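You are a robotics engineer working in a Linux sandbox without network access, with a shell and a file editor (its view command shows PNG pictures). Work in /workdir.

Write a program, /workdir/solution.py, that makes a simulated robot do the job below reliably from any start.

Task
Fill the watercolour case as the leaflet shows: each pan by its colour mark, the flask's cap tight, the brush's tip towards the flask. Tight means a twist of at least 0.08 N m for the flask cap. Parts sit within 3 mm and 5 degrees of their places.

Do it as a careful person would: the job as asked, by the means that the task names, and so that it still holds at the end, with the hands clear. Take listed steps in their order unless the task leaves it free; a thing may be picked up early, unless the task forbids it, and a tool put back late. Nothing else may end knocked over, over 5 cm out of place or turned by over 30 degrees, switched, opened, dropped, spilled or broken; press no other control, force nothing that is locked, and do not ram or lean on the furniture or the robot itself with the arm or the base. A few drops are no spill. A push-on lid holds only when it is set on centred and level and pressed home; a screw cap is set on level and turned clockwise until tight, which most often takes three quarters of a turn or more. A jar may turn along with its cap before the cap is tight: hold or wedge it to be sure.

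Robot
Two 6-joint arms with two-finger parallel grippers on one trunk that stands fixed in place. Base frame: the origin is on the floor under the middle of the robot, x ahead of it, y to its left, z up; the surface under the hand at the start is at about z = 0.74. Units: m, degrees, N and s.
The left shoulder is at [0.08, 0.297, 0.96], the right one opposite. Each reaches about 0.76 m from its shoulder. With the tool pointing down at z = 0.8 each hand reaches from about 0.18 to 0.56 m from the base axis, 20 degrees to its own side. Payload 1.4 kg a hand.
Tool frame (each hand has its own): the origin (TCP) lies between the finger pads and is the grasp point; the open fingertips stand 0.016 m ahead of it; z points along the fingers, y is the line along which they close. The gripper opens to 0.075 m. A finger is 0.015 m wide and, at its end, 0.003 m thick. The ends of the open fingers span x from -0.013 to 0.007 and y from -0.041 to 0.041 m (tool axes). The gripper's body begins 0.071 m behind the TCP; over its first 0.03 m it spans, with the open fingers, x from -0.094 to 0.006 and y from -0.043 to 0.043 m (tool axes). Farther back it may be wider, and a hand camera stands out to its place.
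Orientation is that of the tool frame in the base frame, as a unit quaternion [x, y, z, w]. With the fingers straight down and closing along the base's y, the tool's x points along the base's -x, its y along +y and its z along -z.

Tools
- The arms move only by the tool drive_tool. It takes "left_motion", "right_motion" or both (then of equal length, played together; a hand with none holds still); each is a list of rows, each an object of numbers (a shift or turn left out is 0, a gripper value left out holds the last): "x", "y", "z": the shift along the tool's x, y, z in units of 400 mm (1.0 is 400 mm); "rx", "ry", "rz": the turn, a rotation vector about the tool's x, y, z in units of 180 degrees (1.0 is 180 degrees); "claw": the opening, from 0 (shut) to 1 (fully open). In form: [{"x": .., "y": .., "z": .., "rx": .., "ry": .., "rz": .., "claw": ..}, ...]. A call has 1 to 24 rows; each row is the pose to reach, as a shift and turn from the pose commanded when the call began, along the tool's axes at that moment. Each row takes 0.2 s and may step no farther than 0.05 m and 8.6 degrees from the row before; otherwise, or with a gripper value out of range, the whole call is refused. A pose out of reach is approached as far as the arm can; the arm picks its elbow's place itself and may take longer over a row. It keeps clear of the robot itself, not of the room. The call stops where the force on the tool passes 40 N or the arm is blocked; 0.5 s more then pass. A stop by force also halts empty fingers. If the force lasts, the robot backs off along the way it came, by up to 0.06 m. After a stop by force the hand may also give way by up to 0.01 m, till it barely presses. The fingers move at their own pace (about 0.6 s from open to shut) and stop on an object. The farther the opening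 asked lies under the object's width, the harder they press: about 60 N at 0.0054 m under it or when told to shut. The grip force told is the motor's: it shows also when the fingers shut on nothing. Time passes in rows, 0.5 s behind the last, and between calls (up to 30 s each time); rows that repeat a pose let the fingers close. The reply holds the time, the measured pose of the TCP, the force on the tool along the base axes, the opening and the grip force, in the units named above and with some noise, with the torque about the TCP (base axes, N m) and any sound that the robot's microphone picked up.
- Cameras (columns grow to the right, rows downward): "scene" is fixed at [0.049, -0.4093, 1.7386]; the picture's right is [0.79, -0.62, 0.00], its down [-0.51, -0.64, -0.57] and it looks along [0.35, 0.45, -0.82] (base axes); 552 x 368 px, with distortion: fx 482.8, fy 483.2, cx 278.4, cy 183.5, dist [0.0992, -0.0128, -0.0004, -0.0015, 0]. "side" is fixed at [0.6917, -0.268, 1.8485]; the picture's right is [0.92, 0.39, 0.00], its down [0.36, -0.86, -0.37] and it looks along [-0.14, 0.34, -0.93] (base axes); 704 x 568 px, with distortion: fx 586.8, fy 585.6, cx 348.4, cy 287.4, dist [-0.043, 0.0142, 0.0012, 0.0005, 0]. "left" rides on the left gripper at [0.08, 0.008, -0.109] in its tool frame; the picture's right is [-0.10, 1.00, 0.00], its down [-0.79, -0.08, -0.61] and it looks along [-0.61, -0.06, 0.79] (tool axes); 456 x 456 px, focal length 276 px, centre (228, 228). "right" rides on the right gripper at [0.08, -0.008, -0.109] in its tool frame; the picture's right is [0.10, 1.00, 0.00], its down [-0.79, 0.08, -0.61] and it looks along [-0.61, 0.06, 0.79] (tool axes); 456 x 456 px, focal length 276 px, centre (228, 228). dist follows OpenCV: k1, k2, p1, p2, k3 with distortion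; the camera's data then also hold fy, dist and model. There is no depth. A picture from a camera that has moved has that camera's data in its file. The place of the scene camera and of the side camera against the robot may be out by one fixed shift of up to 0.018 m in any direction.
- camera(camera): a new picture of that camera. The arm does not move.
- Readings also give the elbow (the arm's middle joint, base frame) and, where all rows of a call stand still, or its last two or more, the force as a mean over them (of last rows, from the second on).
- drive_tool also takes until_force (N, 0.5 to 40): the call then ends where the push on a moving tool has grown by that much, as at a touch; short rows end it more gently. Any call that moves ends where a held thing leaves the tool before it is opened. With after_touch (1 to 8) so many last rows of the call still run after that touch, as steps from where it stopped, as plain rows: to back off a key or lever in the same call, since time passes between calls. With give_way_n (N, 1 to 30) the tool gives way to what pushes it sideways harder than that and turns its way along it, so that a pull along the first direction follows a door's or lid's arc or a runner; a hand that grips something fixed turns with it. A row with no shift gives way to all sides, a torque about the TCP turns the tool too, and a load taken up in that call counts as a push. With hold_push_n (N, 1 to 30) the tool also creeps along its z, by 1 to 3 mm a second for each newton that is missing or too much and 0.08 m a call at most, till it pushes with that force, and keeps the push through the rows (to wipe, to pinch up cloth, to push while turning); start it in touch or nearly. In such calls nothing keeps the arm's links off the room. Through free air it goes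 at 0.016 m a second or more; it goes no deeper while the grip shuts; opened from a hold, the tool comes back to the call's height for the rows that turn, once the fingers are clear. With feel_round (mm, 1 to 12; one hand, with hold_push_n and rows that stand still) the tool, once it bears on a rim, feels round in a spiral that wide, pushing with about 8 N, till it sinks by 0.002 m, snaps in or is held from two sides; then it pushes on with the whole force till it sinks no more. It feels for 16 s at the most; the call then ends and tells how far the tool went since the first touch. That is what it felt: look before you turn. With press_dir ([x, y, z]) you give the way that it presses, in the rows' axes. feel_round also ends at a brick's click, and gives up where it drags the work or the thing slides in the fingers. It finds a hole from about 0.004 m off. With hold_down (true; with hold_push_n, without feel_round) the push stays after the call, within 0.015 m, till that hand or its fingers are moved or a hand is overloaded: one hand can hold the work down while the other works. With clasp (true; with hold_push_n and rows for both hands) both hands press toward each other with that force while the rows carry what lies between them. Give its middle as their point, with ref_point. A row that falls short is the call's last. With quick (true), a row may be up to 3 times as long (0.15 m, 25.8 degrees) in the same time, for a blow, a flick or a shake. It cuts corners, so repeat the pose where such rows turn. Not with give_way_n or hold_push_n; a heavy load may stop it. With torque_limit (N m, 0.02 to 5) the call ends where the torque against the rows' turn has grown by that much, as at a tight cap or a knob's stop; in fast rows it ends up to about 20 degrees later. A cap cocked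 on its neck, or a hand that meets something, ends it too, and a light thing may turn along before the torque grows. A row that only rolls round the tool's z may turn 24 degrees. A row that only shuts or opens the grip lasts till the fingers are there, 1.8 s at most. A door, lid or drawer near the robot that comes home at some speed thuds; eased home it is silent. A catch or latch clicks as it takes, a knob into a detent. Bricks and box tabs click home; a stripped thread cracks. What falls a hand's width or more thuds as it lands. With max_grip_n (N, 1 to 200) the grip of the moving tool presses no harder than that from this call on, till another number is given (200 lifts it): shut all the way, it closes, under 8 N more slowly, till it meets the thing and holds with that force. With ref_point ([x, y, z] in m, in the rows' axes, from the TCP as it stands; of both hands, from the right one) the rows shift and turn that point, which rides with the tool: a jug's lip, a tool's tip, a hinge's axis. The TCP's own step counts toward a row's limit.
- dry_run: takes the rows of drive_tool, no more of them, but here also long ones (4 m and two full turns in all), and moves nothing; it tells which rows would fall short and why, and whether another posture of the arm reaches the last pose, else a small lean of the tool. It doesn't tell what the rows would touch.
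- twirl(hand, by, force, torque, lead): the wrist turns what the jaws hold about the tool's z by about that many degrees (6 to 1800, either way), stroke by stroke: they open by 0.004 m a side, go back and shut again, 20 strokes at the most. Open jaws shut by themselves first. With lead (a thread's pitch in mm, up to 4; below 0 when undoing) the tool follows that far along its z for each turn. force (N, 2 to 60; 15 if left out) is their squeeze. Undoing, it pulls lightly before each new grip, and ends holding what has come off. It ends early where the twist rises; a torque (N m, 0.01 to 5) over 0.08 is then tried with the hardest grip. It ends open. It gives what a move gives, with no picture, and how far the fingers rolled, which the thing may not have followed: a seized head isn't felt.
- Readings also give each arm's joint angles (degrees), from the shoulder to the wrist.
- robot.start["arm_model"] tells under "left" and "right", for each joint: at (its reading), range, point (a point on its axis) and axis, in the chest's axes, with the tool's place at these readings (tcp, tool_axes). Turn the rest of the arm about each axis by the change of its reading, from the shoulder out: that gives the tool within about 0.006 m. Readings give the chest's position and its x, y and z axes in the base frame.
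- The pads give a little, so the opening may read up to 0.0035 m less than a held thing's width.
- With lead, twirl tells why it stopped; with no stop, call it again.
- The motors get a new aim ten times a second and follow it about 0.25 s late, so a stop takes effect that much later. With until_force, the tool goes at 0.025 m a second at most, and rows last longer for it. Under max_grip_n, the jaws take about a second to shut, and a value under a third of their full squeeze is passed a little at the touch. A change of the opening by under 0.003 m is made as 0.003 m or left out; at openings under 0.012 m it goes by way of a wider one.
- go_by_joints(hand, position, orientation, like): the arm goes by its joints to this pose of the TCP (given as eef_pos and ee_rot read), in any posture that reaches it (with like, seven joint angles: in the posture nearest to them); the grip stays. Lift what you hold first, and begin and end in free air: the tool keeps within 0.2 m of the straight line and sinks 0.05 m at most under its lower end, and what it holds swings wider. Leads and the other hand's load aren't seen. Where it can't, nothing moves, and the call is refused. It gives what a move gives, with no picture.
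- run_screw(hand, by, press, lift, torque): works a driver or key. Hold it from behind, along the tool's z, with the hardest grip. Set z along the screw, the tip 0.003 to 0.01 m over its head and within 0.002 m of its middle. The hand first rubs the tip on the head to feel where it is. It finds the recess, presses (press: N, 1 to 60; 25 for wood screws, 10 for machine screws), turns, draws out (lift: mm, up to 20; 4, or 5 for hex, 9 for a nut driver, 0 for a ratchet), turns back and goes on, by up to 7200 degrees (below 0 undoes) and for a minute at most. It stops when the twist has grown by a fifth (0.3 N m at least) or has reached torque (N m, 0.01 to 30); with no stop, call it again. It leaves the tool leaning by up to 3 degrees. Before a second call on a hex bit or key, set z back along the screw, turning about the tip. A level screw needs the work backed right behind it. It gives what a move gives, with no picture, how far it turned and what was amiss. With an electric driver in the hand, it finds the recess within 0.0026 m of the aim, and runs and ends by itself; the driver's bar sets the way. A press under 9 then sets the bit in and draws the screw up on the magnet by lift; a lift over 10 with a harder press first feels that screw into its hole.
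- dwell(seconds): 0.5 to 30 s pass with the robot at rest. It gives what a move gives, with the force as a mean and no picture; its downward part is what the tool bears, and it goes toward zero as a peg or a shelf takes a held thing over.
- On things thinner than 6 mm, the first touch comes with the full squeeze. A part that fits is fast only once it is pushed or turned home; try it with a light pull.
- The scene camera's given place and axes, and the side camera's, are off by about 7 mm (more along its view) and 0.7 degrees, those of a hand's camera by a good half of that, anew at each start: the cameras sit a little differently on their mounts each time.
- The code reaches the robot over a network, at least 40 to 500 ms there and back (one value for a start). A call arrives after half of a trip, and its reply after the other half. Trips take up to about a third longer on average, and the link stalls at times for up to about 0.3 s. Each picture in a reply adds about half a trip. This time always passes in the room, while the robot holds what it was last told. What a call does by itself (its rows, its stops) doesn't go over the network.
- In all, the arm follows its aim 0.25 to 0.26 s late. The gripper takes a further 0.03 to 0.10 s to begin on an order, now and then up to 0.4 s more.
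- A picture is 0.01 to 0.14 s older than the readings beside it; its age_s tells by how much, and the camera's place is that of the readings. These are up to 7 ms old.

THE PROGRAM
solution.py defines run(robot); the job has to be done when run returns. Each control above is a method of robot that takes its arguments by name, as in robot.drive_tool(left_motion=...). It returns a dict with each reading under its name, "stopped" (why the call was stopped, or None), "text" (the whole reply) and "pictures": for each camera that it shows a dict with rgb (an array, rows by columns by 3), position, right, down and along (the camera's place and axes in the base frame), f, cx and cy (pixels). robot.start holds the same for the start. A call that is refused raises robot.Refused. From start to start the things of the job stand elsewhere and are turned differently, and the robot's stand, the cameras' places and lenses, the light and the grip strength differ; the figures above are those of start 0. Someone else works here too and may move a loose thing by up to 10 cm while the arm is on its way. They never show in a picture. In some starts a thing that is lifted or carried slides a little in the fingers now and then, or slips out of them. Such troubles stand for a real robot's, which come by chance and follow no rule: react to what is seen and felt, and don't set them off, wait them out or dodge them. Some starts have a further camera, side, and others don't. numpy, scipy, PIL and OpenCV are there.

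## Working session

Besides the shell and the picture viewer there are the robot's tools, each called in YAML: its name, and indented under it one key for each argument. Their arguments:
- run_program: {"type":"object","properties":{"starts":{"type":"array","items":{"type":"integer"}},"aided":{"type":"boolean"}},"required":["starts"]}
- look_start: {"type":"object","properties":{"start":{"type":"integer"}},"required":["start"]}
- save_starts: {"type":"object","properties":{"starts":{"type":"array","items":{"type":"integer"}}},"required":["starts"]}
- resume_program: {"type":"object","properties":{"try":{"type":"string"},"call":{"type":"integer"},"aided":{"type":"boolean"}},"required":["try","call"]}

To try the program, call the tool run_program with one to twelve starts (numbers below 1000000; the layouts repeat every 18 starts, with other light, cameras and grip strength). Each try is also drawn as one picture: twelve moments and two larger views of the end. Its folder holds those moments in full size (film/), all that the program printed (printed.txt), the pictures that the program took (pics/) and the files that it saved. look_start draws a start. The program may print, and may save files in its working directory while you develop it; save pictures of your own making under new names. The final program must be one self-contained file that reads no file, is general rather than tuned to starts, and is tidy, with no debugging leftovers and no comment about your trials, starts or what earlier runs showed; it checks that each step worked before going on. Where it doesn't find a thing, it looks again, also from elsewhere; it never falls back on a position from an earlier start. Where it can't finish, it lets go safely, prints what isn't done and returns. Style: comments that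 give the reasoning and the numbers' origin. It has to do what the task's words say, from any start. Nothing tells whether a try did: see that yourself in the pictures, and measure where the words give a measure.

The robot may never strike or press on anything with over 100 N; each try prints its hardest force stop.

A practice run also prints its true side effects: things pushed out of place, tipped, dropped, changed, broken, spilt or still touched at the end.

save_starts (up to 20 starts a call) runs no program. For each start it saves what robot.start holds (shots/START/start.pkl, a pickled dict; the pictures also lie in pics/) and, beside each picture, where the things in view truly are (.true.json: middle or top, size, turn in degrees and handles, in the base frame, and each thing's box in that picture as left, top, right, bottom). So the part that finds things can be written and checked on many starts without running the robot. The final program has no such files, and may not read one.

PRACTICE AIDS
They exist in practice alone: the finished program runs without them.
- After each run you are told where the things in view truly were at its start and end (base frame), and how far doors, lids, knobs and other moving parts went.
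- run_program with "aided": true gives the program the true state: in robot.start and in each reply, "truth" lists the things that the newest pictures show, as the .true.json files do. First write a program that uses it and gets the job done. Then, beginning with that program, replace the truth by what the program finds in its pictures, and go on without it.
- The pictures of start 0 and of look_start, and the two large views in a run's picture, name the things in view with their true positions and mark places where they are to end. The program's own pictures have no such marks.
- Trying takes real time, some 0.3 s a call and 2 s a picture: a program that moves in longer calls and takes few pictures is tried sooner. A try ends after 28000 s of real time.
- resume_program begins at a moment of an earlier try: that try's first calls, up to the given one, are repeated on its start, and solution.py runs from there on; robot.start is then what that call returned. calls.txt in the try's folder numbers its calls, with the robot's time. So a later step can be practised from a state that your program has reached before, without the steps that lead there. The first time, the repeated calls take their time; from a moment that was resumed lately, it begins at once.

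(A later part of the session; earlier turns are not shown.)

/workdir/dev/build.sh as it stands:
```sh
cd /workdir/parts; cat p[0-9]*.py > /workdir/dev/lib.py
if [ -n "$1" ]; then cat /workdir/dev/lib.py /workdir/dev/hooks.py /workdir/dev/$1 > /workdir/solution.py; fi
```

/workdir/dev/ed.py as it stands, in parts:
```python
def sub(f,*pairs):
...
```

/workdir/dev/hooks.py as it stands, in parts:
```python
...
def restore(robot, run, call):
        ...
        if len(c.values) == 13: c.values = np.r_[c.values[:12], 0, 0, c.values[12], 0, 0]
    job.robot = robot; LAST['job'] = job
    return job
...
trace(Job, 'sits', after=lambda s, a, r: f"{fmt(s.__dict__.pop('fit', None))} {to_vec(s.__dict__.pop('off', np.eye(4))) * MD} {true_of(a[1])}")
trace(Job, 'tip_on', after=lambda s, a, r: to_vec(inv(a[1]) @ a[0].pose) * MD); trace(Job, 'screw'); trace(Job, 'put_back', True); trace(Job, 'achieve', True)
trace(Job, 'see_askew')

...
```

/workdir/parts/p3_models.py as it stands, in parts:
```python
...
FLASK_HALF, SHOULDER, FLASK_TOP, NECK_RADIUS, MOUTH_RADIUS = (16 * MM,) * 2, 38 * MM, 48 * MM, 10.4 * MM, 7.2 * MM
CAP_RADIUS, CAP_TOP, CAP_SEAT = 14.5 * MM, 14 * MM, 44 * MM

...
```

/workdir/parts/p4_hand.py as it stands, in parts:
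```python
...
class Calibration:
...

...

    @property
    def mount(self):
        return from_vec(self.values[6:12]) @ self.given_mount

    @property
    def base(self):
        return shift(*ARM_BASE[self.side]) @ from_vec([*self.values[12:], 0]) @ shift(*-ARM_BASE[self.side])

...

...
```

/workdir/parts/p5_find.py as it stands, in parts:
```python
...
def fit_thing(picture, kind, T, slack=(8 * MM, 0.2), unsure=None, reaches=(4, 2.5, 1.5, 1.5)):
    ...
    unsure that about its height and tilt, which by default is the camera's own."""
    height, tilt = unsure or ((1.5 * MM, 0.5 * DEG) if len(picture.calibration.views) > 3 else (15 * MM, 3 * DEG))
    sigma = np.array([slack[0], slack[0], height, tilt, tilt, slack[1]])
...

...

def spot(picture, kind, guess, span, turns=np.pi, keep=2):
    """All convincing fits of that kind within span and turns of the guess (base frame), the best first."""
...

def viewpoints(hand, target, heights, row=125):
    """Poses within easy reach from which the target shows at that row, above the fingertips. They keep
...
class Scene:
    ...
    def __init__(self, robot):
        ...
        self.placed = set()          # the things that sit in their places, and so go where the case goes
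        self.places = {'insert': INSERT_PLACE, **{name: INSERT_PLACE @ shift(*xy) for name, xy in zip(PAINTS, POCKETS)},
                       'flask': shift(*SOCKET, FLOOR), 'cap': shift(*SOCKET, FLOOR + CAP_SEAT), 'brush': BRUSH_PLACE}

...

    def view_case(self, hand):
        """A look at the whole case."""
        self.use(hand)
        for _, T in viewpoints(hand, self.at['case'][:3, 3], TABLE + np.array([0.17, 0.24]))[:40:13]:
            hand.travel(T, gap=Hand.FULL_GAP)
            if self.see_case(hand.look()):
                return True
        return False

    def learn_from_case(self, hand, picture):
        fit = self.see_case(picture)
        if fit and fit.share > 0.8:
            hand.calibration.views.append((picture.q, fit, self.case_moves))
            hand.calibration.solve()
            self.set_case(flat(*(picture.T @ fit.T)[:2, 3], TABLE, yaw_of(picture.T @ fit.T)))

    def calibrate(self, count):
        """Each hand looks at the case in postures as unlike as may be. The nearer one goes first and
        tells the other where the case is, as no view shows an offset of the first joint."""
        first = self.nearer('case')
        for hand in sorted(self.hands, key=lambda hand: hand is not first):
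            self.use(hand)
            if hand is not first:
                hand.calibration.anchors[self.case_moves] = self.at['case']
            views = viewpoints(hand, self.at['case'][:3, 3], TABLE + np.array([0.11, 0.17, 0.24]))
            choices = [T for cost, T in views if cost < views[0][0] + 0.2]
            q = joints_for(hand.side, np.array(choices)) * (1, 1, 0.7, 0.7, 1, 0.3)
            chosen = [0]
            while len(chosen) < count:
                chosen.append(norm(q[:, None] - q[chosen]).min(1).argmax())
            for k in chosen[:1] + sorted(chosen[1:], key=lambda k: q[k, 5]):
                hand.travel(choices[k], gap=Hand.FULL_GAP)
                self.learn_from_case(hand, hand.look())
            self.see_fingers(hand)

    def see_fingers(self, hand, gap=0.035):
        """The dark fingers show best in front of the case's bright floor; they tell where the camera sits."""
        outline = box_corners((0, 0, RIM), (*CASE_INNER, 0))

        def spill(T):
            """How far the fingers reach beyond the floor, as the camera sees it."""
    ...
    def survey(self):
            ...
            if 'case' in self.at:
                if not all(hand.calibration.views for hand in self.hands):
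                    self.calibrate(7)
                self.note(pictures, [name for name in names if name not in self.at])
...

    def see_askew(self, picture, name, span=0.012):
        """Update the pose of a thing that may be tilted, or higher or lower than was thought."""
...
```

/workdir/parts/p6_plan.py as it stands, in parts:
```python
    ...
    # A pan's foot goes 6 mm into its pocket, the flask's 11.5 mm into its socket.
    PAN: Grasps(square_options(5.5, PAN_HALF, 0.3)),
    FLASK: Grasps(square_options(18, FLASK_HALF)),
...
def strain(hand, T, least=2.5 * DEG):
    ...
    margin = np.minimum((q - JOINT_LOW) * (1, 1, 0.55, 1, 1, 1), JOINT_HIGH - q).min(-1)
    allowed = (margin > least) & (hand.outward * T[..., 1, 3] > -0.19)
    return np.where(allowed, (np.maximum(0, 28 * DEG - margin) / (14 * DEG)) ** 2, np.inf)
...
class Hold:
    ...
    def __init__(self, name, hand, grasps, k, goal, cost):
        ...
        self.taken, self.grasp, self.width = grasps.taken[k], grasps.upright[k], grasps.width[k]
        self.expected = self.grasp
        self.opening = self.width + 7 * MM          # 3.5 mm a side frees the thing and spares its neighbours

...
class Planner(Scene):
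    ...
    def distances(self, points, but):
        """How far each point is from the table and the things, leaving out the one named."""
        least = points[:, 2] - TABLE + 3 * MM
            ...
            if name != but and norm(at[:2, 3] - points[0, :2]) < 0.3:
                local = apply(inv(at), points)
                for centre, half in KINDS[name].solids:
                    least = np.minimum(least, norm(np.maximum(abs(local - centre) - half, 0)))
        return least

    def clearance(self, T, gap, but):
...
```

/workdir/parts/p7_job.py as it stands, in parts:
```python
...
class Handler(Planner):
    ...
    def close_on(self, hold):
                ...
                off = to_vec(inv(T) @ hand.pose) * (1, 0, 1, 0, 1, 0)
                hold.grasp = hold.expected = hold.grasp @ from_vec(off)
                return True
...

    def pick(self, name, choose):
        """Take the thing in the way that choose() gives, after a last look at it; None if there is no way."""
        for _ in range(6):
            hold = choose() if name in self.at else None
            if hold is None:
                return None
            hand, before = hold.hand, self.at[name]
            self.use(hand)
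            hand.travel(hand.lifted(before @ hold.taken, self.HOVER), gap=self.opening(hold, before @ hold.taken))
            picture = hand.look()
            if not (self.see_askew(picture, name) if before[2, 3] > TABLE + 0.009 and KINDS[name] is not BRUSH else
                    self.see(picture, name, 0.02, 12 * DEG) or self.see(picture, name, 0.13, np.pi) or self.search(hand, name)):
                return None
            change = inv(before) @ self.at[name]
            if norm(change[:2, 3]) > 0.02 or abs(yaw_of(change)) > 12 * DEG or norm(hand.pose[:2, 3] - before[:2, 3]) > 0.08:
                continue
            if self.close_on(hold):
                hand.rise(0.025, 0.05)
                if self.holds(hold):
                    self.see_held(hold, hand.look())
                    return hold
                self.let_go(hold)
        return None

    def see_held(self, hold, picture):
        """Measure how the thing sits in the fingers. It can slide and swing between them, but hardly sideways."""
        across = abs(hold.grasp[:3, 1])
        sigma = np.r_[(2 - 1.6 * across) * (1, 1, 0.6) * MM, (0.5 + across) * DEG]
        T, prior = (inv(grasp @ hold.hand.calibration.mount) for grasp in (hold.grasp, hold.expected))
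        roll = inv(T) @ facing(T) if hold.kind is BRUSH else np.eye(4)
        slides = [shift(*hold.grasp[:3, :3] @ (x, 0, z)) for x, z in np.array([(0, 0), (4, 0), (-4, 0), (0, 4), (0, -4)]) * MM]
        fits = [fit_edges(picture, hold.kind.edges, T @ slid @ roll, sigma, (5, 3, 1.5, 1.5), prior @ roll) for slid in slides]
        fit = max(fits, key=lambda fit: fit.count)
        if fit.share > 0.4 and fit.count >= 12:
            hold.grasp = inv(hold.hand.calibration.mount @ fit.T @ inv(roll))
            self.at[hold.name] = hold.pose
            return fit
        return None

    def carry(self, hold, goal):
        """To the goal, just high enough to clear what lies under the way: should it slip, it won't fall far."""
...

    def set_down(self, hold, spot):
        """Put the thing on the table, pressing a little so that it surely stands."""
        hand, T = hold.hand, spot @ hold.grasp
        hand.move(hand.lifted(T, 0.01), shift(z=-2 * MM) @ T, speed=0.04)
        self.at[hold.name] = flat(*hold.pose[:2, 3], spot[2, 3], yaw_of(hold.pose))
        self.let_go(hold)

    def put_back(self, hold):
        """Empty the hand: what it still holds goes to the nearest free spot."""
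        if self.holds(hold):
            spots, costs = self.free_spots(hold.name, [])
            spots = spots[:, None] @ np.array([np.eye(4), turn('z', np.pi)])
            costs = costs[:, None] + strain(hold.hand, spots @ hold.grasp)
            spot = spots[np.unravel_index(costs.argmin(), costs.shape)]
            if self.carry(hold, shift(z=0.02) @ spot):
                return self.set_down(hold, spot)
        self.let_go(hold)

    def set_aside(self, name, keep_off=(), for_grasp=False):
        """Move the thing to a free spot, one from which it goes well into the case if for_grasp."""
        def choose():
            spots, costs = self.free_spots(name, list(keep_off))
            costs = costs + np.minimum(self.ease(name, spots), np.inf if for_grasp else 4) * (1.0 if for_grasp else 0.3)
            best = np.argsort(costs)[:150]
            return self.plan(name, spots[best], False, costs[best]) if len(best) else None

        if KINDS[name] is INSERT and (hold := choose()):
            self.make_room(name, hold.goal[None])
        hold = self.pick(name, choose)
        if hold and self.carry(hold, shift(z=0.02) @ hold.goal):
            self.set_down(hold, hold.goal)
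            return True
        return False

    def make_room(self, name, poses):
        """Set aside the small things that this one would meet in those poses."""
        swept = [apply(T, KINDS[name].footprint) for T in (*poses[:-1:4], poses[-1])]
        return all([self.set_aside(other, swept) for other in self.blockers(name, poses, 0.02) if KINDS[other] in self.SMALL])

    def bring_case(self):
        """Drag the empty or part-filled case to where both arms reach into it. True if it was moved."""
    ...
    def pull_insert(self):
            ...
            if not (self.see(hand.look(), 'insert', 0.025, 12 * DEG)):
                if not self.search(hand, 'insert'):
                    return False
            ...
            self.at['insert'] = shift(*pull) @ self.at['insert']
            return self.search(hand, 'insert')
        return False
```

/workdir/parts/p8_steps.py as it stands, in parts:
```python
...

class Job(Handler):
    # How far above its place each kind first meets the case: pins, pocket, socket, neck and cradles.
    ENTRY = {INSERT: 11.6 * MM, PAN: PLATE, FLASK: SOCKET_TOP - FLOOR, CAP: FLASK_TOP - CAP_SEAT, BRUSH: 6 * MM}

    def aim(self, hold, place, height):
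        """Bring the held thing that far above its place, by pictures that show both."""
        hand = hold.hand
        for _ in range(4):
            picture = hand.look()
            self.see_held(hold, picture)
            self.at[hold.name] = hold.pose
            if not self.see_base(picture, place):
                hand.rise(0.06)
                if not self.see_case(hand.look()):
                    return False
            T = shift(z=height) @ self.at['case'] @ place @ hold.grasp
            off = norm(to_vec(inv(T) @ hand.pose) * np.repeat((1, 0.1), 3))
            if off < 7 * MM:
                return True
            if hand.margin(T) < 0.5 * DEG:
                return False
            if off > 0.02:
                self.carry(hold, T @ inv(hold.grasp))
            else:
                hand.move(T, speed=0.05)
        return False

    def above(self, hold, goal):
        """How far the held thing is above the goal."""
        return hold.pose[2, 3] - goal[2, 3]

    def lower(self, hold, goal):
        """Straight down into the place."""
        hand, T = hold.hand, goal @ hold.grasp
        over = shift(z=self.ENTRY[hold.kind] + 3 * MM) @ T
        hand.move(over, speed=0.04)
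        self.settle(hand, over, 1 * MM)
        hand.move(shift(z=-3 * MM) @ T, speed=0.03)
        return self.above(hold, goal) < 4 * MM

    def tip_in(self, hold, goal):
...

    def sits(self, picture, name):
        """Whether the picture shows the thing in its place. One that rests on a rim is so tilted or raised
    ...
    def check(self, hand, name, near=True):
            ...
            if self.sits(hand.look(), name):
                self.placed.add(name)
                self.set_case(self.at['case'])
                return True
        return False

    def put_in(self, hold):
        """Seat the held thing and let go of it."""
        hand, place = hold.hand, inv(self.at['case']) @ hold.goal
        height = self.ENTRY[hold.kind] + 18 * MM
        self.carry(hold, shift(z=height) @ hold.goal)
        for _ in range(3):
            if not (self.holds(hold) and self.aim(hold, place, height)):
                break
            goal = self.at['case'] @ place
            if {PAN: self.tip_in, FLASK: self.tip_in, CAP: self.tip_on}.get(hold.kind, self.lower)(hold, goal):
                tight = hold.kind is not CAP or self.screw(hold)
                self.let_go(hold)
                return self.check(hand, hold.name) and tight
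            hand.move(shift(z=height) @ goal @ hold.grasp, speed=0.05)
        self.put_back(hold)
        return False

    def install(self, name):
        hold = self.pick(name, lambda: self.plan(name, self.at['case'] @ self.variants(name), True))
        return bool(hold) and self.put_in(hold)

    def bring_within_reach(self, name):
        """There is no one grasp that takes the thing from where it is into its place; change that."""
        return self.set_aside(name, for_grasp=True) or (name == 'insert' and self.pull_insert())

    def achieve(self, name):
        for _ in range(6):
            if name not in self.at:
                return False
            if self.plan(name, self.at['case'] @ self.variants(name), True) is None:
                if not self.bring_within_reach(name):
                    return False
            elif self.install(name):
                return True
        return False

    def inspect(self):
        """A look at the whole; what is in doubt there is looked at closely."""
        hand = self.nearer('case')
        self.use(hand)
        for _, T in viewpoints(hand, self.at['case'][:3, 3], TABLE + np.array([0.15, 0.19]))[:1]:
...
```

resume_program:
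  try: "022_start102"
  call: 259
  aided: true

```text
start 102: the program ran to its end; ended at 466 s after 24 calls; force stops 0; side effects: none; picture: runs/025_start102/film.png
truly, at the start (base frame, m): watercolour case middle [0.528, 0.024, 0.752], turned 6.0 degrees; pan insert middle [0.592, 0.222, 0.751], turned 0.0 degrees; paint pan middle [0.541, -0.201, 0.747], turned -59.0 degrees; paint pan middle [0.484, 0.366, 0.747], turned -102.0 degrees; paint pan middle [0.33, 0.382, 0.747], turned -53.0 degrees; paint pan middle [0.441, -0.316, 0.747], turned 160.0 degrees; paint pan middle [0.432, 0.153, 0.747], turned 125.0 degrees; paint pan middle [0.362, -0.142, 0.747], turned -146.0 degrees; paint pan middle [0.412, -0.207, 0.747], turned 110.0 degrees; paint pan middle [0.363, 0.297, 0.747], turned 29.0 degrees; water flask middle [0.493, -0.115, 0.764], turned -83.0 degrees; wash brush middle [0.615, -0.193, 0.757], turned -63.0 degrees; flask cap middle [0.562, -0.307, 0.747], turned -80.0 degrees
truly, at the end (base frame, m): watercolour case middle [0.384, -0.033, 0.752], turned -62.0 degrees; pan insert middle [0.387, 0.001, 0.763], turned -62.0 degrees; paint pan middle [0.383, 0.061, 0.759], turned -62.0 degrees; paint pan middle [0.4, 0.029, 0.759], turned -62.0 degrees; paint pan middle [0.417, -0.003, 0.759], turned -62.0 degrees; paint pan middle [0.434, -0.034, 0.759], turned 118.0 degrees; paint pan middle [0.339, 0.037, 0.759], turned 118.0 degrees; paint pan middle [0.356, 0.006, 0.759], turned 118.0 degrees; paint pan middle [0.412, -0.207, 0.747], turned 110.0 degrees; paint pan middle [0.363, 0.297, 0.747], turned 29.0 degrees; water flask middle [0.331, -0.239, 0.764], turned -90.0 degrees; wash brush middle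 [0.615, -0.193, 0.757], turned -63.0 degrees; flask cap middle [0.562, -0.307, 0.747], turned -80.0 degrees; brush rest middle [0.612, -0.185, 0.748], turned -63.0 degrees
 259 > install green
 259  > pick green 
 262    see p0 green 20.0m 209.4m = True (328.2,-318.5,0.0,150.5)true(334,-321,0,-30,t0)
 266    settle right (326.6,-317.6,22.3,-29.5) = 1.3m [ 1.2  0.  -0.5]
 267    close_on <green right w32 lean10 c0.5 gap30.8> = True 
 269    see_held <green right w32 lean10 c0.5 gap30.8> p1 = fit42/1.00 [-0.3 -0.  -0.2 -0.1 -0.2 -0.1]
 269  < pick = <green right w32 lean10 c0.5 gap30.8> 
 269  > put_in <green right w32 lean10 c0.5 gap30.8>
 271    carry <green right w32 lean10 c0.5 gap30.8> (350.9,6.5,36.4,-62.4) = True 
 272    see_held <green right w32 lean10 c0.5 gap30.8> p2 = fit42/1.00 [-0.3 -0.  -0.4 -0.   0.3 -0.1]
 272    see_base p2 (-48.0,-7.0,-727.6,0.0) = True (382.2,-29.5,-0.6,-62.1)true(384,-33,0,-62,t0)
 272    aim <green right w32 lean10 c0.5 gap30.8> (-48.0,-7.0,-727.6,0.0) 24.0m = True 
 272   tips at [4.7 6.7]
 274    see_held <green right w32 lean10 c0.5 gap30.8> p3 = fit41/0.98 [0.1 0.  0.2 0.1 0.1 0.1]
 274      stage p 3 cmd [-1.8  1.9 15.   5.4  8.2  0. ] read [-0.7  0.9 14.7  5.3  8.2 -0.1] seen [-2.1  0.6 14.5  5.3  7.9  0.1] [0.2, -0.6, 1.0]
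 274    settle right (354.6,7.4,47.8,84.8) = 1.5m [-0.4 -1.4 -0.3]
 276    see_held <green right w32 lean10 c0.5 gap30.8> p4 = fit40/0.95 [0.  0.  0.1 0.  0.5 0. ]
 276      stage p 4 cmd [-1.8  1.9  5.   5.4  8.2  0. ] read [-1.   0.2  8.   5.   8.1 -0.1] seen [-1.7 -0.3  8.1  5.   7.4  0.2] [-1.2, -1.0, 4.1]
 278    see_held <green right w32 lean10 c0.5 gap30.8> p5 = fit40/0.95 [-0.2  0.   0.   0.1  0.8  0.1]
 278      stage p 5 cmd [ 2.7 -2.6  4.5  5.4  8.2  0. ] read [-0.   0.4  8.8  6.2  8.6  0. ] seen [-1.4 -0.5  8.3  6.1  7.7  0.2] [1.5, 2.6, 0.9]
 280    see_held <green right w32 lean10 c0.5 gap30.8> p6 = fit30/0.71 [-0.5  0.  -0.  -0.   1.5  0. ]
 280      stage p 6 cmd [ 1.5 -1.5 -1.5  0.  -0.  -0. ] read [ 1.7 -1.   2.2  0.1  0.  -0.2] seen [ 1.8 -1.2  2.2  0.1 -1.5 -0.5] [-2.6, -2.9, 1.0]
 280    tip_in <green right w32 lean10 c0.5 gap30.8> (353.5,9.6,11.8,-62.1) = True [ 1.7 -1.   2.2  0.1  0.  -0.2]
 283    see_base p7 (-48.0,-7.0,-727.6,0.0) = True (383.4,-29.6,0.2,-61.9)true(384,-33,0,-62,t0)
 283    sits p7 green = True fit62/0.94 [-0.9  0.  -0.1  0.  -0.1 -0.3] true(356,6,12,118,t0)
 283  < put_in = True 
 283 < install = True
```

```bash
cd /workdir; grep -E "stage|tips|tip_in" runs/025_start102/printed.txt | cut -c1-190; cd dev; python -c "
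from off import *
ps,_=load('025')
show(ps[2:7],scale=2.4,cols=5,gain=1.0,crop=(160,150,290,300))"
```

```text
 272   tips at [4.7 6.7]
 274      stage p 3 cmd [-1.8  1.9 15.   5.4  8.2  0. ] read [-0.7  0.9 14.7  5.3  8.2 -0.1] seen [-2.1  0.6 14.5  5.3  7.9  0.1] [0.2, -0.6, 1.0]
 276      stage p 4 cmd [-1.8  1.9  5.   5.4  8.2  0. ] read [-1.   0.2  8.   5.   8.1 -0.1] seen [-1.7 -0.3  8.1  5.   7.4  0.2] [-1.2, -1.0, 4.1]
 278      stage p 5 cmd [ 2.7 -2.6  4.5  5.4  8.2  0. ] read [-0.   0.4  8.8  6.2  8.6  0. ] seen [-1.4 -0.5  8.3  6.1  7.7  0.2] [1.5, 2.6, 0.9]
 280      stage p 6 cmd [ 1.5 -1.5 -1.5  0.  -0.  -0. ] read [ 1.7 -1.   2.2  0.1  0.  -0.2] seen [ 1.8 -1.2  2.2  0.1 -1.5 -0.5] [-2.6, -2.9, 1.0]
 280    tip_in <green right w32 lean10 c0.5 gap30.8> (353.5,9.6,11.8,-62.1) = True [ 1.7 -1.   2.2  0.1  0.  -0.2]
```

View /tmp/v.png

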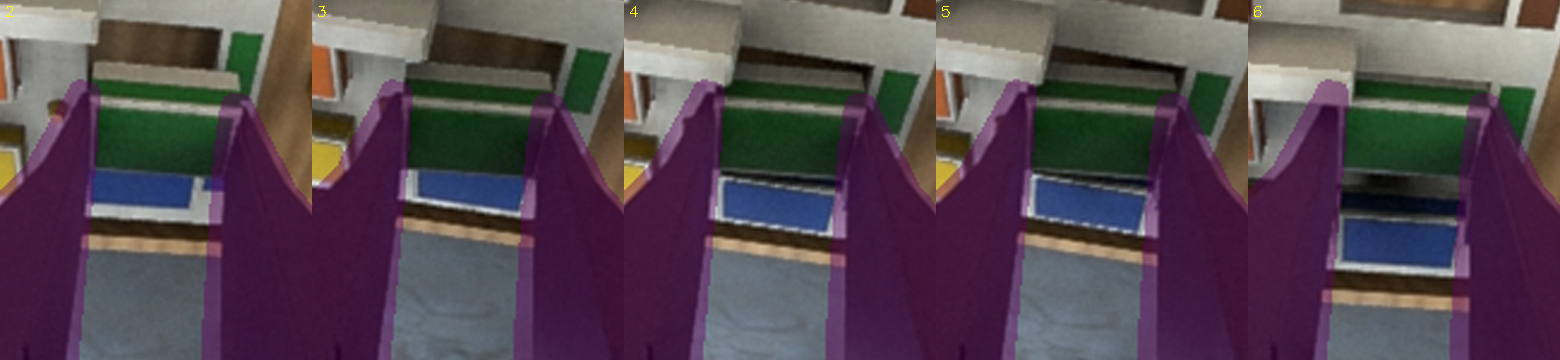

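```bash
cd /workdir; python - <<'E'
import sys; sys.path.insert(0,'dev')
from ed import *
sub('p3_models.py',"CAP_RADIUS, CAP_TOP, CAP_SEAT = 14.5 * MM, 14 * MM, 44 * MM",
 "CAP_RADIUS, CAP_TOP, THREAD = 14.5 * MM, 14 * MM, 6 * MM       # set on, the cap is two turns above the shoulder")
sub('p4_hand.py',"""    @property
    def mount(self):""","""    @property
    def known(self):
        return len(self.views) > 3

    @property
    def mount(self):""")
sub('p5_find.py',"if len(picture.calibration.views) > 3 else","if picture.calibration.known else",
 "FLOOR + CAP_SEAT","FLOOR + SHOULDER",
 "        self.places = {","        self.fallen = set()          # the things that may lie tilted, or on something else\n        self.places = {")
cut('p5_find.py','def spot(picture','def viewpoints','''def fit_either_way(picture, kind, T, **options):
    """The outlines of the case and the insert fit both ways round; the socket or the holes tell which is right."""
    fit = fit_thing(picture, kind, T, **options)
    if kind in (CASE, INSERT):
        twin = fit_thing(picture, kind, fit.T @ turn('z', np.pi))
        fit = max(fit, twin, key=lambda f: np.dot(f.parts.get(kind.telling, (0, 0)), (2, -1)))
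    return fit if not kind.telling or agrees(fit, kind.telling) else Fit(T)


def spot(picture, kind, guess, span, turns=np.pi, keep=2):
    """All convincing fits of that kind within span and turns of the guess (base frame), the best first."""
    big, mount, fits = kind in (CASE, INSERT), picture.calibration.mount, []
    fitter = fit_either_way if turns > np.pi / 2 else fit_thing
    # Till an arm's errors are known, its tool may be tilted by more than a fit bridges.
    tilts = (0, -4 * DEG, 4 * DEG) if kind is CASE and not picture.calibration.known else (0,)
    for tilt in itertools.product(tilts, repeat=2):
        camera = picture.T @ inv(mount) @ from_vec((0, 0, 0, *tilt, 0)) @ mount
        starts = search_edges(picture, kind, inv(camera) @ guess, span, kind.yaws(turns), keep)
        fits += [fitter(picture, kind, T, reaches=(10, 6, 4, 2.5, 1.5, 1.5) if big else (2.5, 1.5, 1.5)) for T in starts]
        if not starts or any(fit.share > 0.9 for fit in fits):
            break
    fits = [fit for fit in fits if fit.share > 0.7 and fit.whole > (0.25 if big or kind is BRUSH else 0.6)]
    return sorted((fit for fit in fits if looks_right(picture, kind, fit)), key=lambda fit: -fit.count * fit.share)


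def spot_askew(picture, kind, guess, span, turns):
    """The same for a thing that may be tilted, or some millimetres higher or lower than the guess."""
    long, top = kind in (INSERT, BRUSH), shift(z=kind.top)
    tips = [np.eye(4)] + [turn(axis, s * angle * DEG) for axis in 'xy' for s in (1, -1) for angle in ((5, 11) if long else (12, 28))]
    options = dict(slack=(6 * MM, 0.1), unsure=(6 * MM, 6 * DEG), reaches=(8, 5, 2.5, 1.5, 1.5) if long else (4, 2.5, 1.5, 1.5))
    fitter = fit_either_way if turns > np.pi / 2 else fit_thing
    fits = [fitter(picture, kind, inv(picture.T) @ guess, **options)]
    for T in search_edges(picture, kind, inv(picture.T) @ level(guess), span, kind.yaws(turns), 2 + int(span / 0.015)):
        fits += [fitter(picture, kind, T @ top @ tip @ inv(top), **options) for tip in tips]
    fits = [fit for fit in fits if fit.share > 0.6 and fit.whole > (0.25 if long else 0.5)]
    return sorted((fit for fit in fits if looks_right(picture, kind, fit)), key=lambda fit: -fit.count * fit.share)


''')
cut('p5_find.py','    def view_case(self','    def see_fingers','''    def view_case(self, hand):
        """A look at the whole case, where it was or else anywhere."""
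        self.use(hand)
        for _, T in viewpoints(hand, self.at['case'][:3, 3], TABLE + np.array([0.17, 0.24]))[:40:13]:
            hand.travel(T, gap=Hand.FULL_GAP)
            if self.see_case(hand.look()):
                return True
        for fit in self.sightings(self.scan(), CASE)[:1]:
            self.set_case(flat(*fit.world[:2, 3], TABLE, yaw_of(fit.world)))
            self.case_moves += 1
            return True
        return False

    def learn_from_case(self, hand, picture):
        fit = self.see_case(picture)
        if not fit or fit.share < 0.8:
            return False
        hand.calibration.views.append((picture.q, fit, self.case_moves))
        hand.calibration.solve()
        self.set_case(flat(*(picture.T @ fit.T)[:2, 3], TABLE, yaw_of(picture.T @ fit.T)))
        return True

    def calibrate(self):
        """Each hand looks at the case in postures as unlike as may be. The nearer one goes first and
        tells the other where the case is, so that both work in the same frame."""
        first = self.nearer('case')
        for hand in sorted(self.hands, key=lambda hand: hand is not first):
            self.use(hand)
            if hand is not first and first.calibration.known:
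                hand.calibration.anchors[self.case_moves] = self.at['case']
            views = viewpoints(hand, self.at['case'][:3, 3], TABLE + np.array([0.11, 0.17, 0.24]))
            if not views:
                continue
            choices = [T for cost, T in views if cost < views[0][0] + 0.2]
            q = joints_for(hand.side, np.array(choices)) * (1, 1, 0.7, 0.7, 1, 0.3)
            wanted, chosen, missed = 4 if hand.calibration.known else 7, [0], []
            while len(chosen) < 2 * wanted:
                chosen.append(norm(q[:, None] - q[chosen]).min(1).argmax())
            for k in chosen[:1] + sorted(chosen[1:wanted], key=lambda k: q[k, 5]) + chosen[wanted:]:
                hand.travel(choices[k], gap=Hand.FULL_GAP)
                picture = hand.look()
                if self.learn_from_case(hand, picture):
                    wanted -= 1 + sum(self.learn_from_case(hand, earlier) for earlier in missed)
                    missed = []
                else:
                    missed.append(picture)
                if wanted <= 0:
                    break
            if hand.calibration.known:
                self.see_fingers(hand)

''')
sub('p5_find.py',"""                if not all(hand.calibration.views for hand in self.hands):
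                    self.calibrate(7)""","""                if not any(hand.calibration.known for hand in self.hands):
                    self.calibrate()""")
cut('p5_find.py','    def see_askew(',None,'''    def see_askew(self, picture, name, span, turns):
        """The same for a fallen thing. Far from where it was, it may lie on the table or on the case's things."""
        kind, near = KINDS[name], self.at[name]
        rest = TABLE + BRUSH_HALF[1] * (kind is BRUSH)
        guesses = [near] if span < 0.03 else [flat(*near[:2, 3], rest + rise, yaw_of(near)) for rise in (0, FLOOR, RIM + 4 * MM)]
        fits = [fit for guess in guesses for fit in spot_askew(picture, kind, guess, span, turns)]
        for fit in sorted(fits, key=lambda fit: -fit.count * fit.share):
            others = [T for other, T in self.at.items() if other != name and KINDS[other] is kind]
            if is_named(name, fit) and all(norm(T[:3, 3] - fit.world[:3, 3]) > 0.01 for T in others):
                self.at[name] = fit.world
                self.fallen.add(name)
                if tilt_of(fit.world) < 6 * DEG and fit.world[2, 3] < rest + 5 * MM:      # flat on the table after all
                    self.at[name] = flat(*fit.world[:2, 3], rest, yaw_of(fit.world))
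                    self.fallen.discard(name)
                return True
        return False

    def search(self, name):
        """Look for a thing that is no longer where it was: round that place, then on the whole table and in the case."""
        for around in (name, 'case'):
            if around in self.at:
                self.at[name] = self.at[around]
                hand = self.nearer(name)
                self.use(hand)
                for _, T in viewpoints(hand, np.array([*self.at[name][:2, 3], TABLE]), TABLE + np.array([0.13, 0.19]))[:45:15]:
                    hand.travel(T, gap=Hand.FULL_GAP)
                    picture = hand.look()
                    if around == 'case' or name in self.fallen:
                        self.see_base(picture, inv(self.at['case']) @ self.at[name])
                    elif self.see(picture, name, 0.16, np.pi):
                        return True
                    if self.see_askew(picture, name, 0.12, np.pi):
                        return True
            if around == name:
                self.note(self.scan(20), [name])
                if name in self.at:
                    self.fallen.discard(name)
                    return True
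        del self.at[name]
        return False
''')
sub('p6_plan.py',"square_options(5.5, PAN_HALF, 0.3)","square_options(6.5, PAN_HALF, 0.3)","        self.expected = self.grasp\n","",
 '''                local = apply(inv(at), points)
''','''                local = apply(inv(at), points)
                if name in ('case', 'insert'):
                    over = (abs(local[:, :2]) < KINDS[name].half).all(1)
                    least = np.minimum(least, np.where(over, local[:, 2] - (FLOOR if name == 'case' else PLATE) + 3 * MM, np.inf))
''','''"""How far each point is from the table and the things, leaving out the one named."""''',
 '''"""How far each point is from the things, leaving out the one named. Level ground does no harm
        to fingertips that touch it, so it counts as 3 mm lower."""''',
 "    allowed = (margin > least) & (hand.outward * T[..., 1, 3] > -0.19)","    allowed = (margin > least) & (hand.outward * T[..., 1, 3] > -0.19) & hand.calibration.known")
sub('p7_job.py',"hold.grasp = hold.expected = hold.grasp @ from_vec(off)","hold.grasp = hold.grasp @ from_vec(off)",
 "if not self.search(hand, 'insert'):","if not self.search('insert'):","return self.search(hand, 'insert')","return self.search('insert')")
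cut('p7_job.py','    def pick(self','    def carry(','''    def pick(self, name, choose):
        """Take the thing in the way that choose() gives, after a last look at it; None if there is no way."""
        for _ in range(6):
            hold = choose() if name in self.at else None
            if hold is None:
                return None
            hand, before = hold.hand, self.at[name]
            self.use(hand)
            hand.travel(hand.lifted(before @ hold.taken, self.HOVER), gap=self.opening(hold, before @ hold.taken))
            picture = hand.look()
            if name in self.fallen:
                seen = self.see_askew(picture, name, 0.015, 15 * DEG)
            else:
                seen = self.see(picture, name, 0.02, 12 * DEG) or self.see(picture, name, 0.13, np.pi)
            if not seen:
                self.search(name)
                continue
            change = to_vec(inv(before) @ self.at[name])
            if norm(change[:3]) > 0.02 or norm(change[3:]) > 12 * DEG or not self.close_on(hold):
                continue
            self.see_held(hold, hand.look(), np.array([2, 0.4, 1.2]) * MM)
            self.fallen.add(name)
            hand.rise(0.025, 0.05)
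            if self.holds(hold):
                return hold
            self.put_back(hold)
        return None

    def see_held(self, hold, picture, doubt=np.array([0.7, 0.3, 4]) * MM):
        """Measure how the thing sits in the fingers. doubt is how far it may be off along the pads, across
        them and in height: one picture hardly tells its distance, and once taken it can only slide down."""
        across, mount = abs(hold.grasp[:3, 1]), hold.hand.calibration.mount
        sigma = np.r_[np.interp(across[:2], (0, 1), doubt[:2]), doubt[2], (0.5 + 1.5 * across) * DEG]
        seen = inv(hold.grasp @ mount)
        roll = inv(seen) @ facing(seen) if hold.kind is BRUSH else np.eye(4)
        best = Fit(seen)
        for swing, ahead, down in itertools.product((0, 10, -10, 22, -22), (0, 4, -4), (0, 4, 8, 12)):
            moved = hold.grasp @ shift(ahead * MM) @ turn('y', swing * DEG) @ inv(hold.grasp) @ shift(z=-down * MM)
            T = seen @ moved @ roll
            fit = fit_edges(picture, hold.kind.edges, T, sigma, (5, 3, 1.5, 1.5), T if swing else seen @ roll)
            if fit.count * fit.share > 1.15 * best.count * best.share:
                best = fit
            if best.share > 0.85:
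                break
        if best.share < 0.5 or best.count < 12:
            return False
        hold.grasp = inv(mount @ best.T @ inv(roll))
        self.at[hold.name] = hold.pose
        return True

''')
cut('p7_job.py','    def set_down(','    def make_room(','''    def set_down(self, hold, spot):
        """Carry the thing to that spot on the table and press it down a little, so that it surely stands."""
        hand = hold.hand
        if self.carry(hold, shift(z=0.02) @ spot):
            self.see_held(hold, hand.look())
            T = spot @ hold.grasp
            hand.move(hand.lifted(T, 0.01), shift(z=-2 * MM) @ T, speed=0.04)
        if not self.holds(hold):
            return self.put_back(hold)
        self.at[hold.name] = flat(*hold.pose[:2, 3], spot[2, 3], yaw_of(hold.pose))
        self.fallen.discard(hold.name)
        self.let_go(hold)

    def put_back(self, hold):
        """Empty the hand: what it still holds goes to the nearest free spot, what it has lost is looked for."""
        self.at[hold.name] = hold.pose
        if self.holds(hold):
            spots, costs = self.free_spots(hold.name, [])
            spots = spots[:, None] @ np.array([np.eye(4), turn('z', np.pi)])
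            costs = costs[:, None] + strain(hold.hand, spots @ hold.grasp)
            self.set_down(hold, spots[np.unravel_index(costs.argmin(), costs.shape)])
        else:
            hold.hand.rise(self.HOVER, 0.05)
            self.search(hold.name)

    def set_aside(self, name, keep_off=(), for_grasp=False):
        """Move the thing to a free spot, one from which it goes well into the case if for_grasp."""
        def choose():
            spots, costs = self.free_spots(name, list(keep_off))
            costs = costs + np.minimum(self.ease(name, spots), np.inf if for_grasp else 4) * (1.0 if for_grasp else 0.3)
            best = np.argsort(costs)[:150]
            return self.plan(name, spots[best], False, costs[best]) if len(best) else None

        if KINDS[name] is INSERT and (hold := choose()):
            self.make_room(name, hold.goal[None])
        hold = self.pick(name, choose)
        if hold:
            self.set_down(hold, hold.goal)
        return bool(hold)

''')
cut('p8_steps.py','class Job(','    def sits(','''class Job(Handler):
    # How far above its place each kind first meets the case: pins, pocket, socket, neck and cradles.
    ENTRY = {INSERT: 11.6 * MM, PAN: PLATE, FLASK: SOCKET_TOP - FLOOR, CAP: FLASK_TOP - SHOULDER, BRUSH: 6 * MM}

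    capped = False          # once set on, the cap holds to the flask and can only be turned
    tight = False

    def aim(self, hold, place, height):
        """Bring the held thing that far above its place, by pictures that show both."""
        hand = hold.hand
        for _ in range(4):
            picture = hand.look()
            if not (self.holds(hold) and self.see_held(hold, picture)):
                return False
            if not self.see_base(picture, place):
                hand.rise(0.06)
                self.at[hold.name] = hold.pose
                if not self.see_case(hand.look()):
                    return False
            T = shift(z=height) @ self.at['case'] @ place @ hold.grasp
            off = norm(to_vec(inv(T) @ hand.pose) * np.repeat((1, 0.1), 3))
            if off < 7 * MM:
                return True
            if hand.margin(T) < 0.5 * DEG:
                return False
            if off > 0.02:
                self.carry(hold, T @ inv(hold.grasp))
            else:
                hand.move(T, speed=0.05)
        return False

    def is_down(self, hold, goal):
        """A thing that has missed stays 6 mm up or more; the readings are good to 2 mm."""
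        return self.holds(hold) and hold.pose[2, 3] - goal[2, 3] < (4 * MM if hold.kind is PAN else 5 * MM)

    def lower(self, hold, goal, attempt):
        """Straight down. Where the insert comes to rest on the pins, it is rubbed over them in a widening
        spiral; friction in the joints swallows about half of its radius."""
        hand, T, entry = hold.hand, goal @ hold.grasp, self.ENTRY[hold.kind]
        hand.move(shift(z=entry + 3 * MM) @ T, speed=0.04)
        self.settle(hand, shift(z=entry + 3 * MM) @ T, 1 * MM)
        if hold.kind is INSERT:
            hand.move(shift(z=entry - 6 * MM) @ T, speed=0.02)
            for ring in range(4):
                if hold.pose[2, 3] - goal[2, 3] < entry - 4.5 * MM or not self.holds(hold):
                    break
                hand.follow([shift(radius * np.cos(angle), radius * np.sin(angle), entry - 7 * MM) @ T for radius, angle in
                             zip(np.linspace(1 + ring, 2 + ring, 12) * 1.2 * MM, np.arange(12) * 30 * DEG + attempt * 2)])
        hand.move(shift(z=-3 * MM) @ T, speed=0.03)
        return self.is_down(hold, goal)

    def tip_in(self, hold, goal, attempt):
        """A square foot has 0.5 mm of play, less than the arm can aim. So it is tilted till one corner is
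        3 mm lower than the next, that corner is dipped in well clear of the walls and slid against them.
        The arm yields about 1.5 mm to a newton, so the command goes well beyond the walls."""
        hand, kind, ways = hold.hand, hold.kind, []
        rim = shift(z=self.ENTRY[kind]) @ goal
        for sx, sy in itertools.product((1, -1), repeat=2):
            corner = shift(*kind.half * (sx, sy))
            tilt = np.array([0, 0, 0, *(1.5 * MM / kind.half[::-1] * (-sy, sx)), 0])

            def held(out, depth, share):
                return rim @ corner @ shift(out * sx, out * sy, -depth) @ from_vec(share * tilt) @ inv(corner)

            way = [held(-3.5 * MM, -6 * MM, 1), held(-3.5 * MM, 4 * MM, 1), held(5 * MM, 4.5 * MM, 1),
                   held(4 * MM, 4.5 * MM, 0), held(0, self.ENTRY[kind] + 2.5 * MM, 0)]
            tools = np.array(way) @ hold.grasp
            gap = min(self.clearance(T @ hold.grasp, hold.width, hold.name) for T in (held(-3.5 * MM, 2.5 * MM, 1), held(0, 3 * MM, 1)))
            if kind is PAN:
                gap = min(gap, self.distances(apply(way[0], kind.footprint), hold.name).min())
            ways.append((strain(hand, tools).max() + max(0, 4 * MM - gap) / MM, tools))
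        ways.sort(key=lambda way: way[0])
        ways = [tools for cost, tools in ways if cost <= ways[0][0] + 3]
        self.feel_along(hand, ways[attempt % len(ways)])
        return self.is_down(hold, goal)

    def feel_along(self, hand, tools):
        """From free air above the first of these poses, slowly through the others."""
        hand.move(shift(z=8 * MM) @ tools[0], tools[0], speed=0.04)
        self.settle(hand, tools[0])
        hand.move(*tools[1:], speed=0.02)

    def tip_on(self, hold, goal, attempt):
        """The cap has as little play. Tilted by 12 degrees, its low side hooks over the neck and is drawn
        against it; the flask is loose enough in its socket to centre itself."""
        hand, ways = hold.hand, []
        neck = shift(z=self.ENTRY[CAP]) @ goal
        for side in (1, -1):
            low = side * unit(hold.grasp[:3, 1] * (1, 1, 0))          # towards a finger, so that the pads bear the tilt
            aside = np.cross(UP, low)

            def held(out, sideways, depth, tilt):
                return neck @ from_vec(np.r_[(out * low + sideways * aside - depth * UP) * MM, tilt * DEG * aside])

            way = [held(3.5, 0, -7, 12), held(3.5, 0, 2, 12), held(-2, 0, 2.5, 12), held(-3, 3.5, 3, 10), held(-3, -3.5, 3, 8),
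                   held(-2, 0, 4, 0), held(0, 0, 7, 0)]
            tools = np.array(way) @ hold.grasp
            ways.append((strain(hand, tools).max(), tools))
        ways = [tools for cost, tools in sorted(ways, key=lambda way: way[0]) if np.isfinite(cost)] or [ways[0][1]]
        self.feel_along(hand, ways[attempt % len(ways)])
        self.capped = self.holds(hold) and self.flask_follows(hold, goal)
        return self.capped

    def flask_follows(self, hold, goal):
        """A light pull tells whether the cap is on: the flask then comes up with it, by less than its socket is deep."""
        hand, start = hold.hand, hold.pose[2, 3]
        pulled = flat(*goal[:2, 3], start + 7 * MM, yaw_of(hold.pose)) @ hold.grasp
        hand.move(pulled, speed=0.02)
        picture, rise = hand.look(), hold.pose[2, 3] - start
        self.at['cap'] = hold.pose
        self.see_base(picture, self.places['flask'])
        sigma = np.array([1.5 * MM, 1.5 * MM, 1 * MM, 2 * DEG, 2 * DEG, 1 * DEG])
        seen = [inv(picture.T) @ shift(z=z) @ self.at['flask'] for z in (0, rise)]
        stays, follows = (fit_edges(picture, FLASK.edges.above(SHOULDER / 2), T, sigma, (3, 2, 1.5)).count for T in seen)
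        print('   follows', picture.number, rise, stays, follows, start - goal[2, 3])
        if follows > stays:
            hand.move(shift(z=THREAD - 2 * MM) @ goal @ hold.grasp, speed=0.02)
        return follows > stays

    def tighten(self):
        """Screw the cap down in quarter turns; the square socket holds the flask. The twist is read less
        what the empty wrist's friction shows, and is taken to 0.2 N m, well over the 0.08 asked for."""
        tips = (self.at['case'] @ self.places['cap'])[:3, 3] + 5 * MM * UP
        strokes = [(hand, np.array([grasp_pose(tips, hand.azimuth(tips) + (first - angle) * DEG, 0) for angle in range(-5, span + 1, 5)]))
                   for hand in self.hands for span in (90, 45) for first in range(-60, 111, 10)]
        hand, stroke = min(strokes, key=lambda option: strain(*option, 6 * DEG).max() + 60 / len(option[1])
                           + 20 * norm(option[0].pose[:3, 3] - tips))
        wide, moment = 2 * CAP_RADIUS + 16 * MM, hand.side + '_moment'
        if norm(hand.pose[:3, 3] - stroke[0, :3, 3]) > 0.02:
            self.use(hand)
            hand.travel(hand.lifted(stroke[0], self.HOVER), gap=wide)
            self.see_base(hand.look(), self.places['cap'])
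            stroke = shift(*(self.at['case'] @ self.places['cap'])[:3, 3] + 5 * MM * UP - tips) @ stroke
        for _ in range(1080 // (5 * len(stroke) - 10)):          # three turns at the most
            hand.fingers(wide)
            hand.move(*self.round_to(hand, stroke[0]), stroke[1], speed=0.16)
            self.settle(hand, stroke[1])
            idle = hand.reply[moment][2]
            hand.drive([hand.command], 0, max_grip_n=35)       # the pads then slip at about 0.4 N m, which spares the thread
            if not -4 * MM < hand.gap - 2 * CAP_RADIUS < 2.5 * MM:
                break
            free = hand.follow(shift(z=-1.5 * MM) @ stroke[2:], torque_limit=0.15)
            print('   stroke', free, idle, hand.reply[moment][2], hand.gap, to_vec(inv(stroke[-1]) @ hand.pose) * MD)
            for _ in range(0 if free and hand.reply[moment][2] - idle < 0.13 else 8):
                hand.drive([hand.command @ turn('z', 2.5 * DEG)] * 2)
                print('   nudge', hand.reply[moment][2], hand.gap)
                self.tight = hand.reply[moment][2] - idle > 0.2
                if self.tight:
                    break
            if self.tight:
                hand.drive([hand.read] * 2)
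                break
        hand.drive([hand.command], wide, max_grip_n=200)
        hand.rise(self.HOVER, 0.05)
        return self.check(hand, 'cap') and self.tight

    @staticmethod
    def round_to(hand, T):
        """Upright poses that lead to T with the wrist rolling the way that its range allows."""
        start = hand.pose
        roll = hand.calibration.readings(T)[5] - hand.q[5]
        angle = roll + wrap(yaw_of(T @ FINGERS_DOWN) - yaw_of(start @ FINGERS_DOWN) - roll)
        return [pose((turn('z', (share - 1) * angle) @ T)[:3, :3], start[:3, 3] + share * (T[:3, 3] - start[:3, 3]))
                for share in (1 / 3, 2 / 3, 1)]

''')
cut('p8_steps.py','    def put_in(',None,'''    def put_in(self, hold):
        """Seat the held thing and let go of it."""
        hand, name, place = hold.hand, hold.name, inv(self.at['case']) @ hold.goal
        height = self.ENTRY[hold.kind] + 18 * MM
        seat = {PAN: self.tip_in, FLASK: self.tip_in, CAP: self.tip_on}.get(hold.kind, self.lower)
        self.carry(hold, shift(z=height) @ hold.goal)
        for attempt in range(4):
            if not (self.holds(hold) and self.aim(hold, place, height)):
                break
            goal = self.at['case'] @ place
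            if seat(hold, goal, attempt):
                if name == 'cap':
                    return self.tighten()
                self.let_go(hold)
                return self.check(hand, name)
            if self.holds(hold):
                hand.move(shift(z=height) @ goal @ hold.grasp, speed=0.05)
        self.put_back(hold)
        return False

    def way_in(self, name):
        return self.plan(name, self.at['case'] @ self.variants(name), True)

    def install(self, name):
        hold = self.pick(name, lambda: self.way_in(name))
        return bool(hold) and self.put_in(hold)

    def achieve(self, name):
        """Get one thing into its place, whatever lies between."""
        for _ in range(6):
            if name == 'cap' and self.capped:
                if self.tighten():
                    return True
            elif name not in self.at and not self.search(name):
                return False
            elif self.way_in(name) is None:          # no one grasp serves for taking it and for putting it in
                if not (self.set_aside(name, for_grasp=True) or name == 'insert' and self.pull_insert() or self.bring_case()):
                    return False
                continue
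            elif self.install(name):
                return True
            moves = self.case_moves
            if self.view_case(self.nearer('case')) and self.case_moves > moves:
                self.bring_case()
        return False

    def inspect(self):
        """A look at the whole; what is in doubt there is looked at closely. The cap hides the flask, but
        can't be in its place unless the flask is."""
        hand = self.nearer('case')
        self.use(hand)
        for _, T in viewpoints(hand, self.at['case'][:3, 3], TABLE + np.array([0.15, 0.19]))[:1]:
            hand.travel(T, gap=Hand.FULL_GAP)
        picture = hand.look()
        self.see_case(picture)
        shown = [name for name in self.places if name in self.placed and not (name == 'flask' and self.capped)]
        for name in [name for name in shown if not self.sits(picture, name)]:
            hand = self.nearer(name)
            self.use(hand)
            self.check(hand, name, False)

    def missing(self):
        return [name for name in self.places if name not in self.placed or name == 'cap' and not self.tight]

    def work(self):
        self.survey()
        if 'case' not in self.at:
            return
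        if self.bring_case():
            self.calibrate()
        for _ in range(3):
            for name in self.missing():
                base = 'insert' if name in PAINTS else 'flask' if name == 'cap' else None
                if base in (None, *self.placed):
                    self.achieve(name)
            self.inspect()
            if not self.missing():
                return


def run(robot):
    job = Job(robot)
    job.work()
    job.use(None)
    print('Not done: ' + ', '.join(job.missing()) if job.missing() else 'The case is filled.')
''')
sub('p8_steps.py',"""                self.placed.add(name)
                self.set_case(self.at['case'])
                return True
        return False""","""                self.placed.add(name)
                self.fallen.discard(name)
                self.set_case(self.at['case'])
                return True
        self.fallen.add(name)
        return False""")
sub('/workdir/dev/hooks.py',"trace(Job, 'screw')","trace(Job, 'tighten', True)","trace(Job, 'see_askew')","trace(Job, 'see_askew', after=lambda s, a, r: fp(s.at[a[1]]) + f't{tilt_of(s.at[a[1]])/DEG:.0f}' + true_of(a[1]))",
 "    job.robot = robot;","    job.__dict__.setdefault('fallen', set()); job.places['cap'] = shift(*SOCKET, FLOOR + SHOULDER)\n    job.robot = robot;")
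E
cat > dev/x8.py <<'E'
def run(robot):
    try:
        job = restore(Counted(robot), '022_start102', 538)
        job.achieve('cap')
    finally: dump()
E
sh dev/build.sh x8.py; python -c "import ast;ast.parse(open('/workdir/solution.py').read())"
```

```text
(no output)
```

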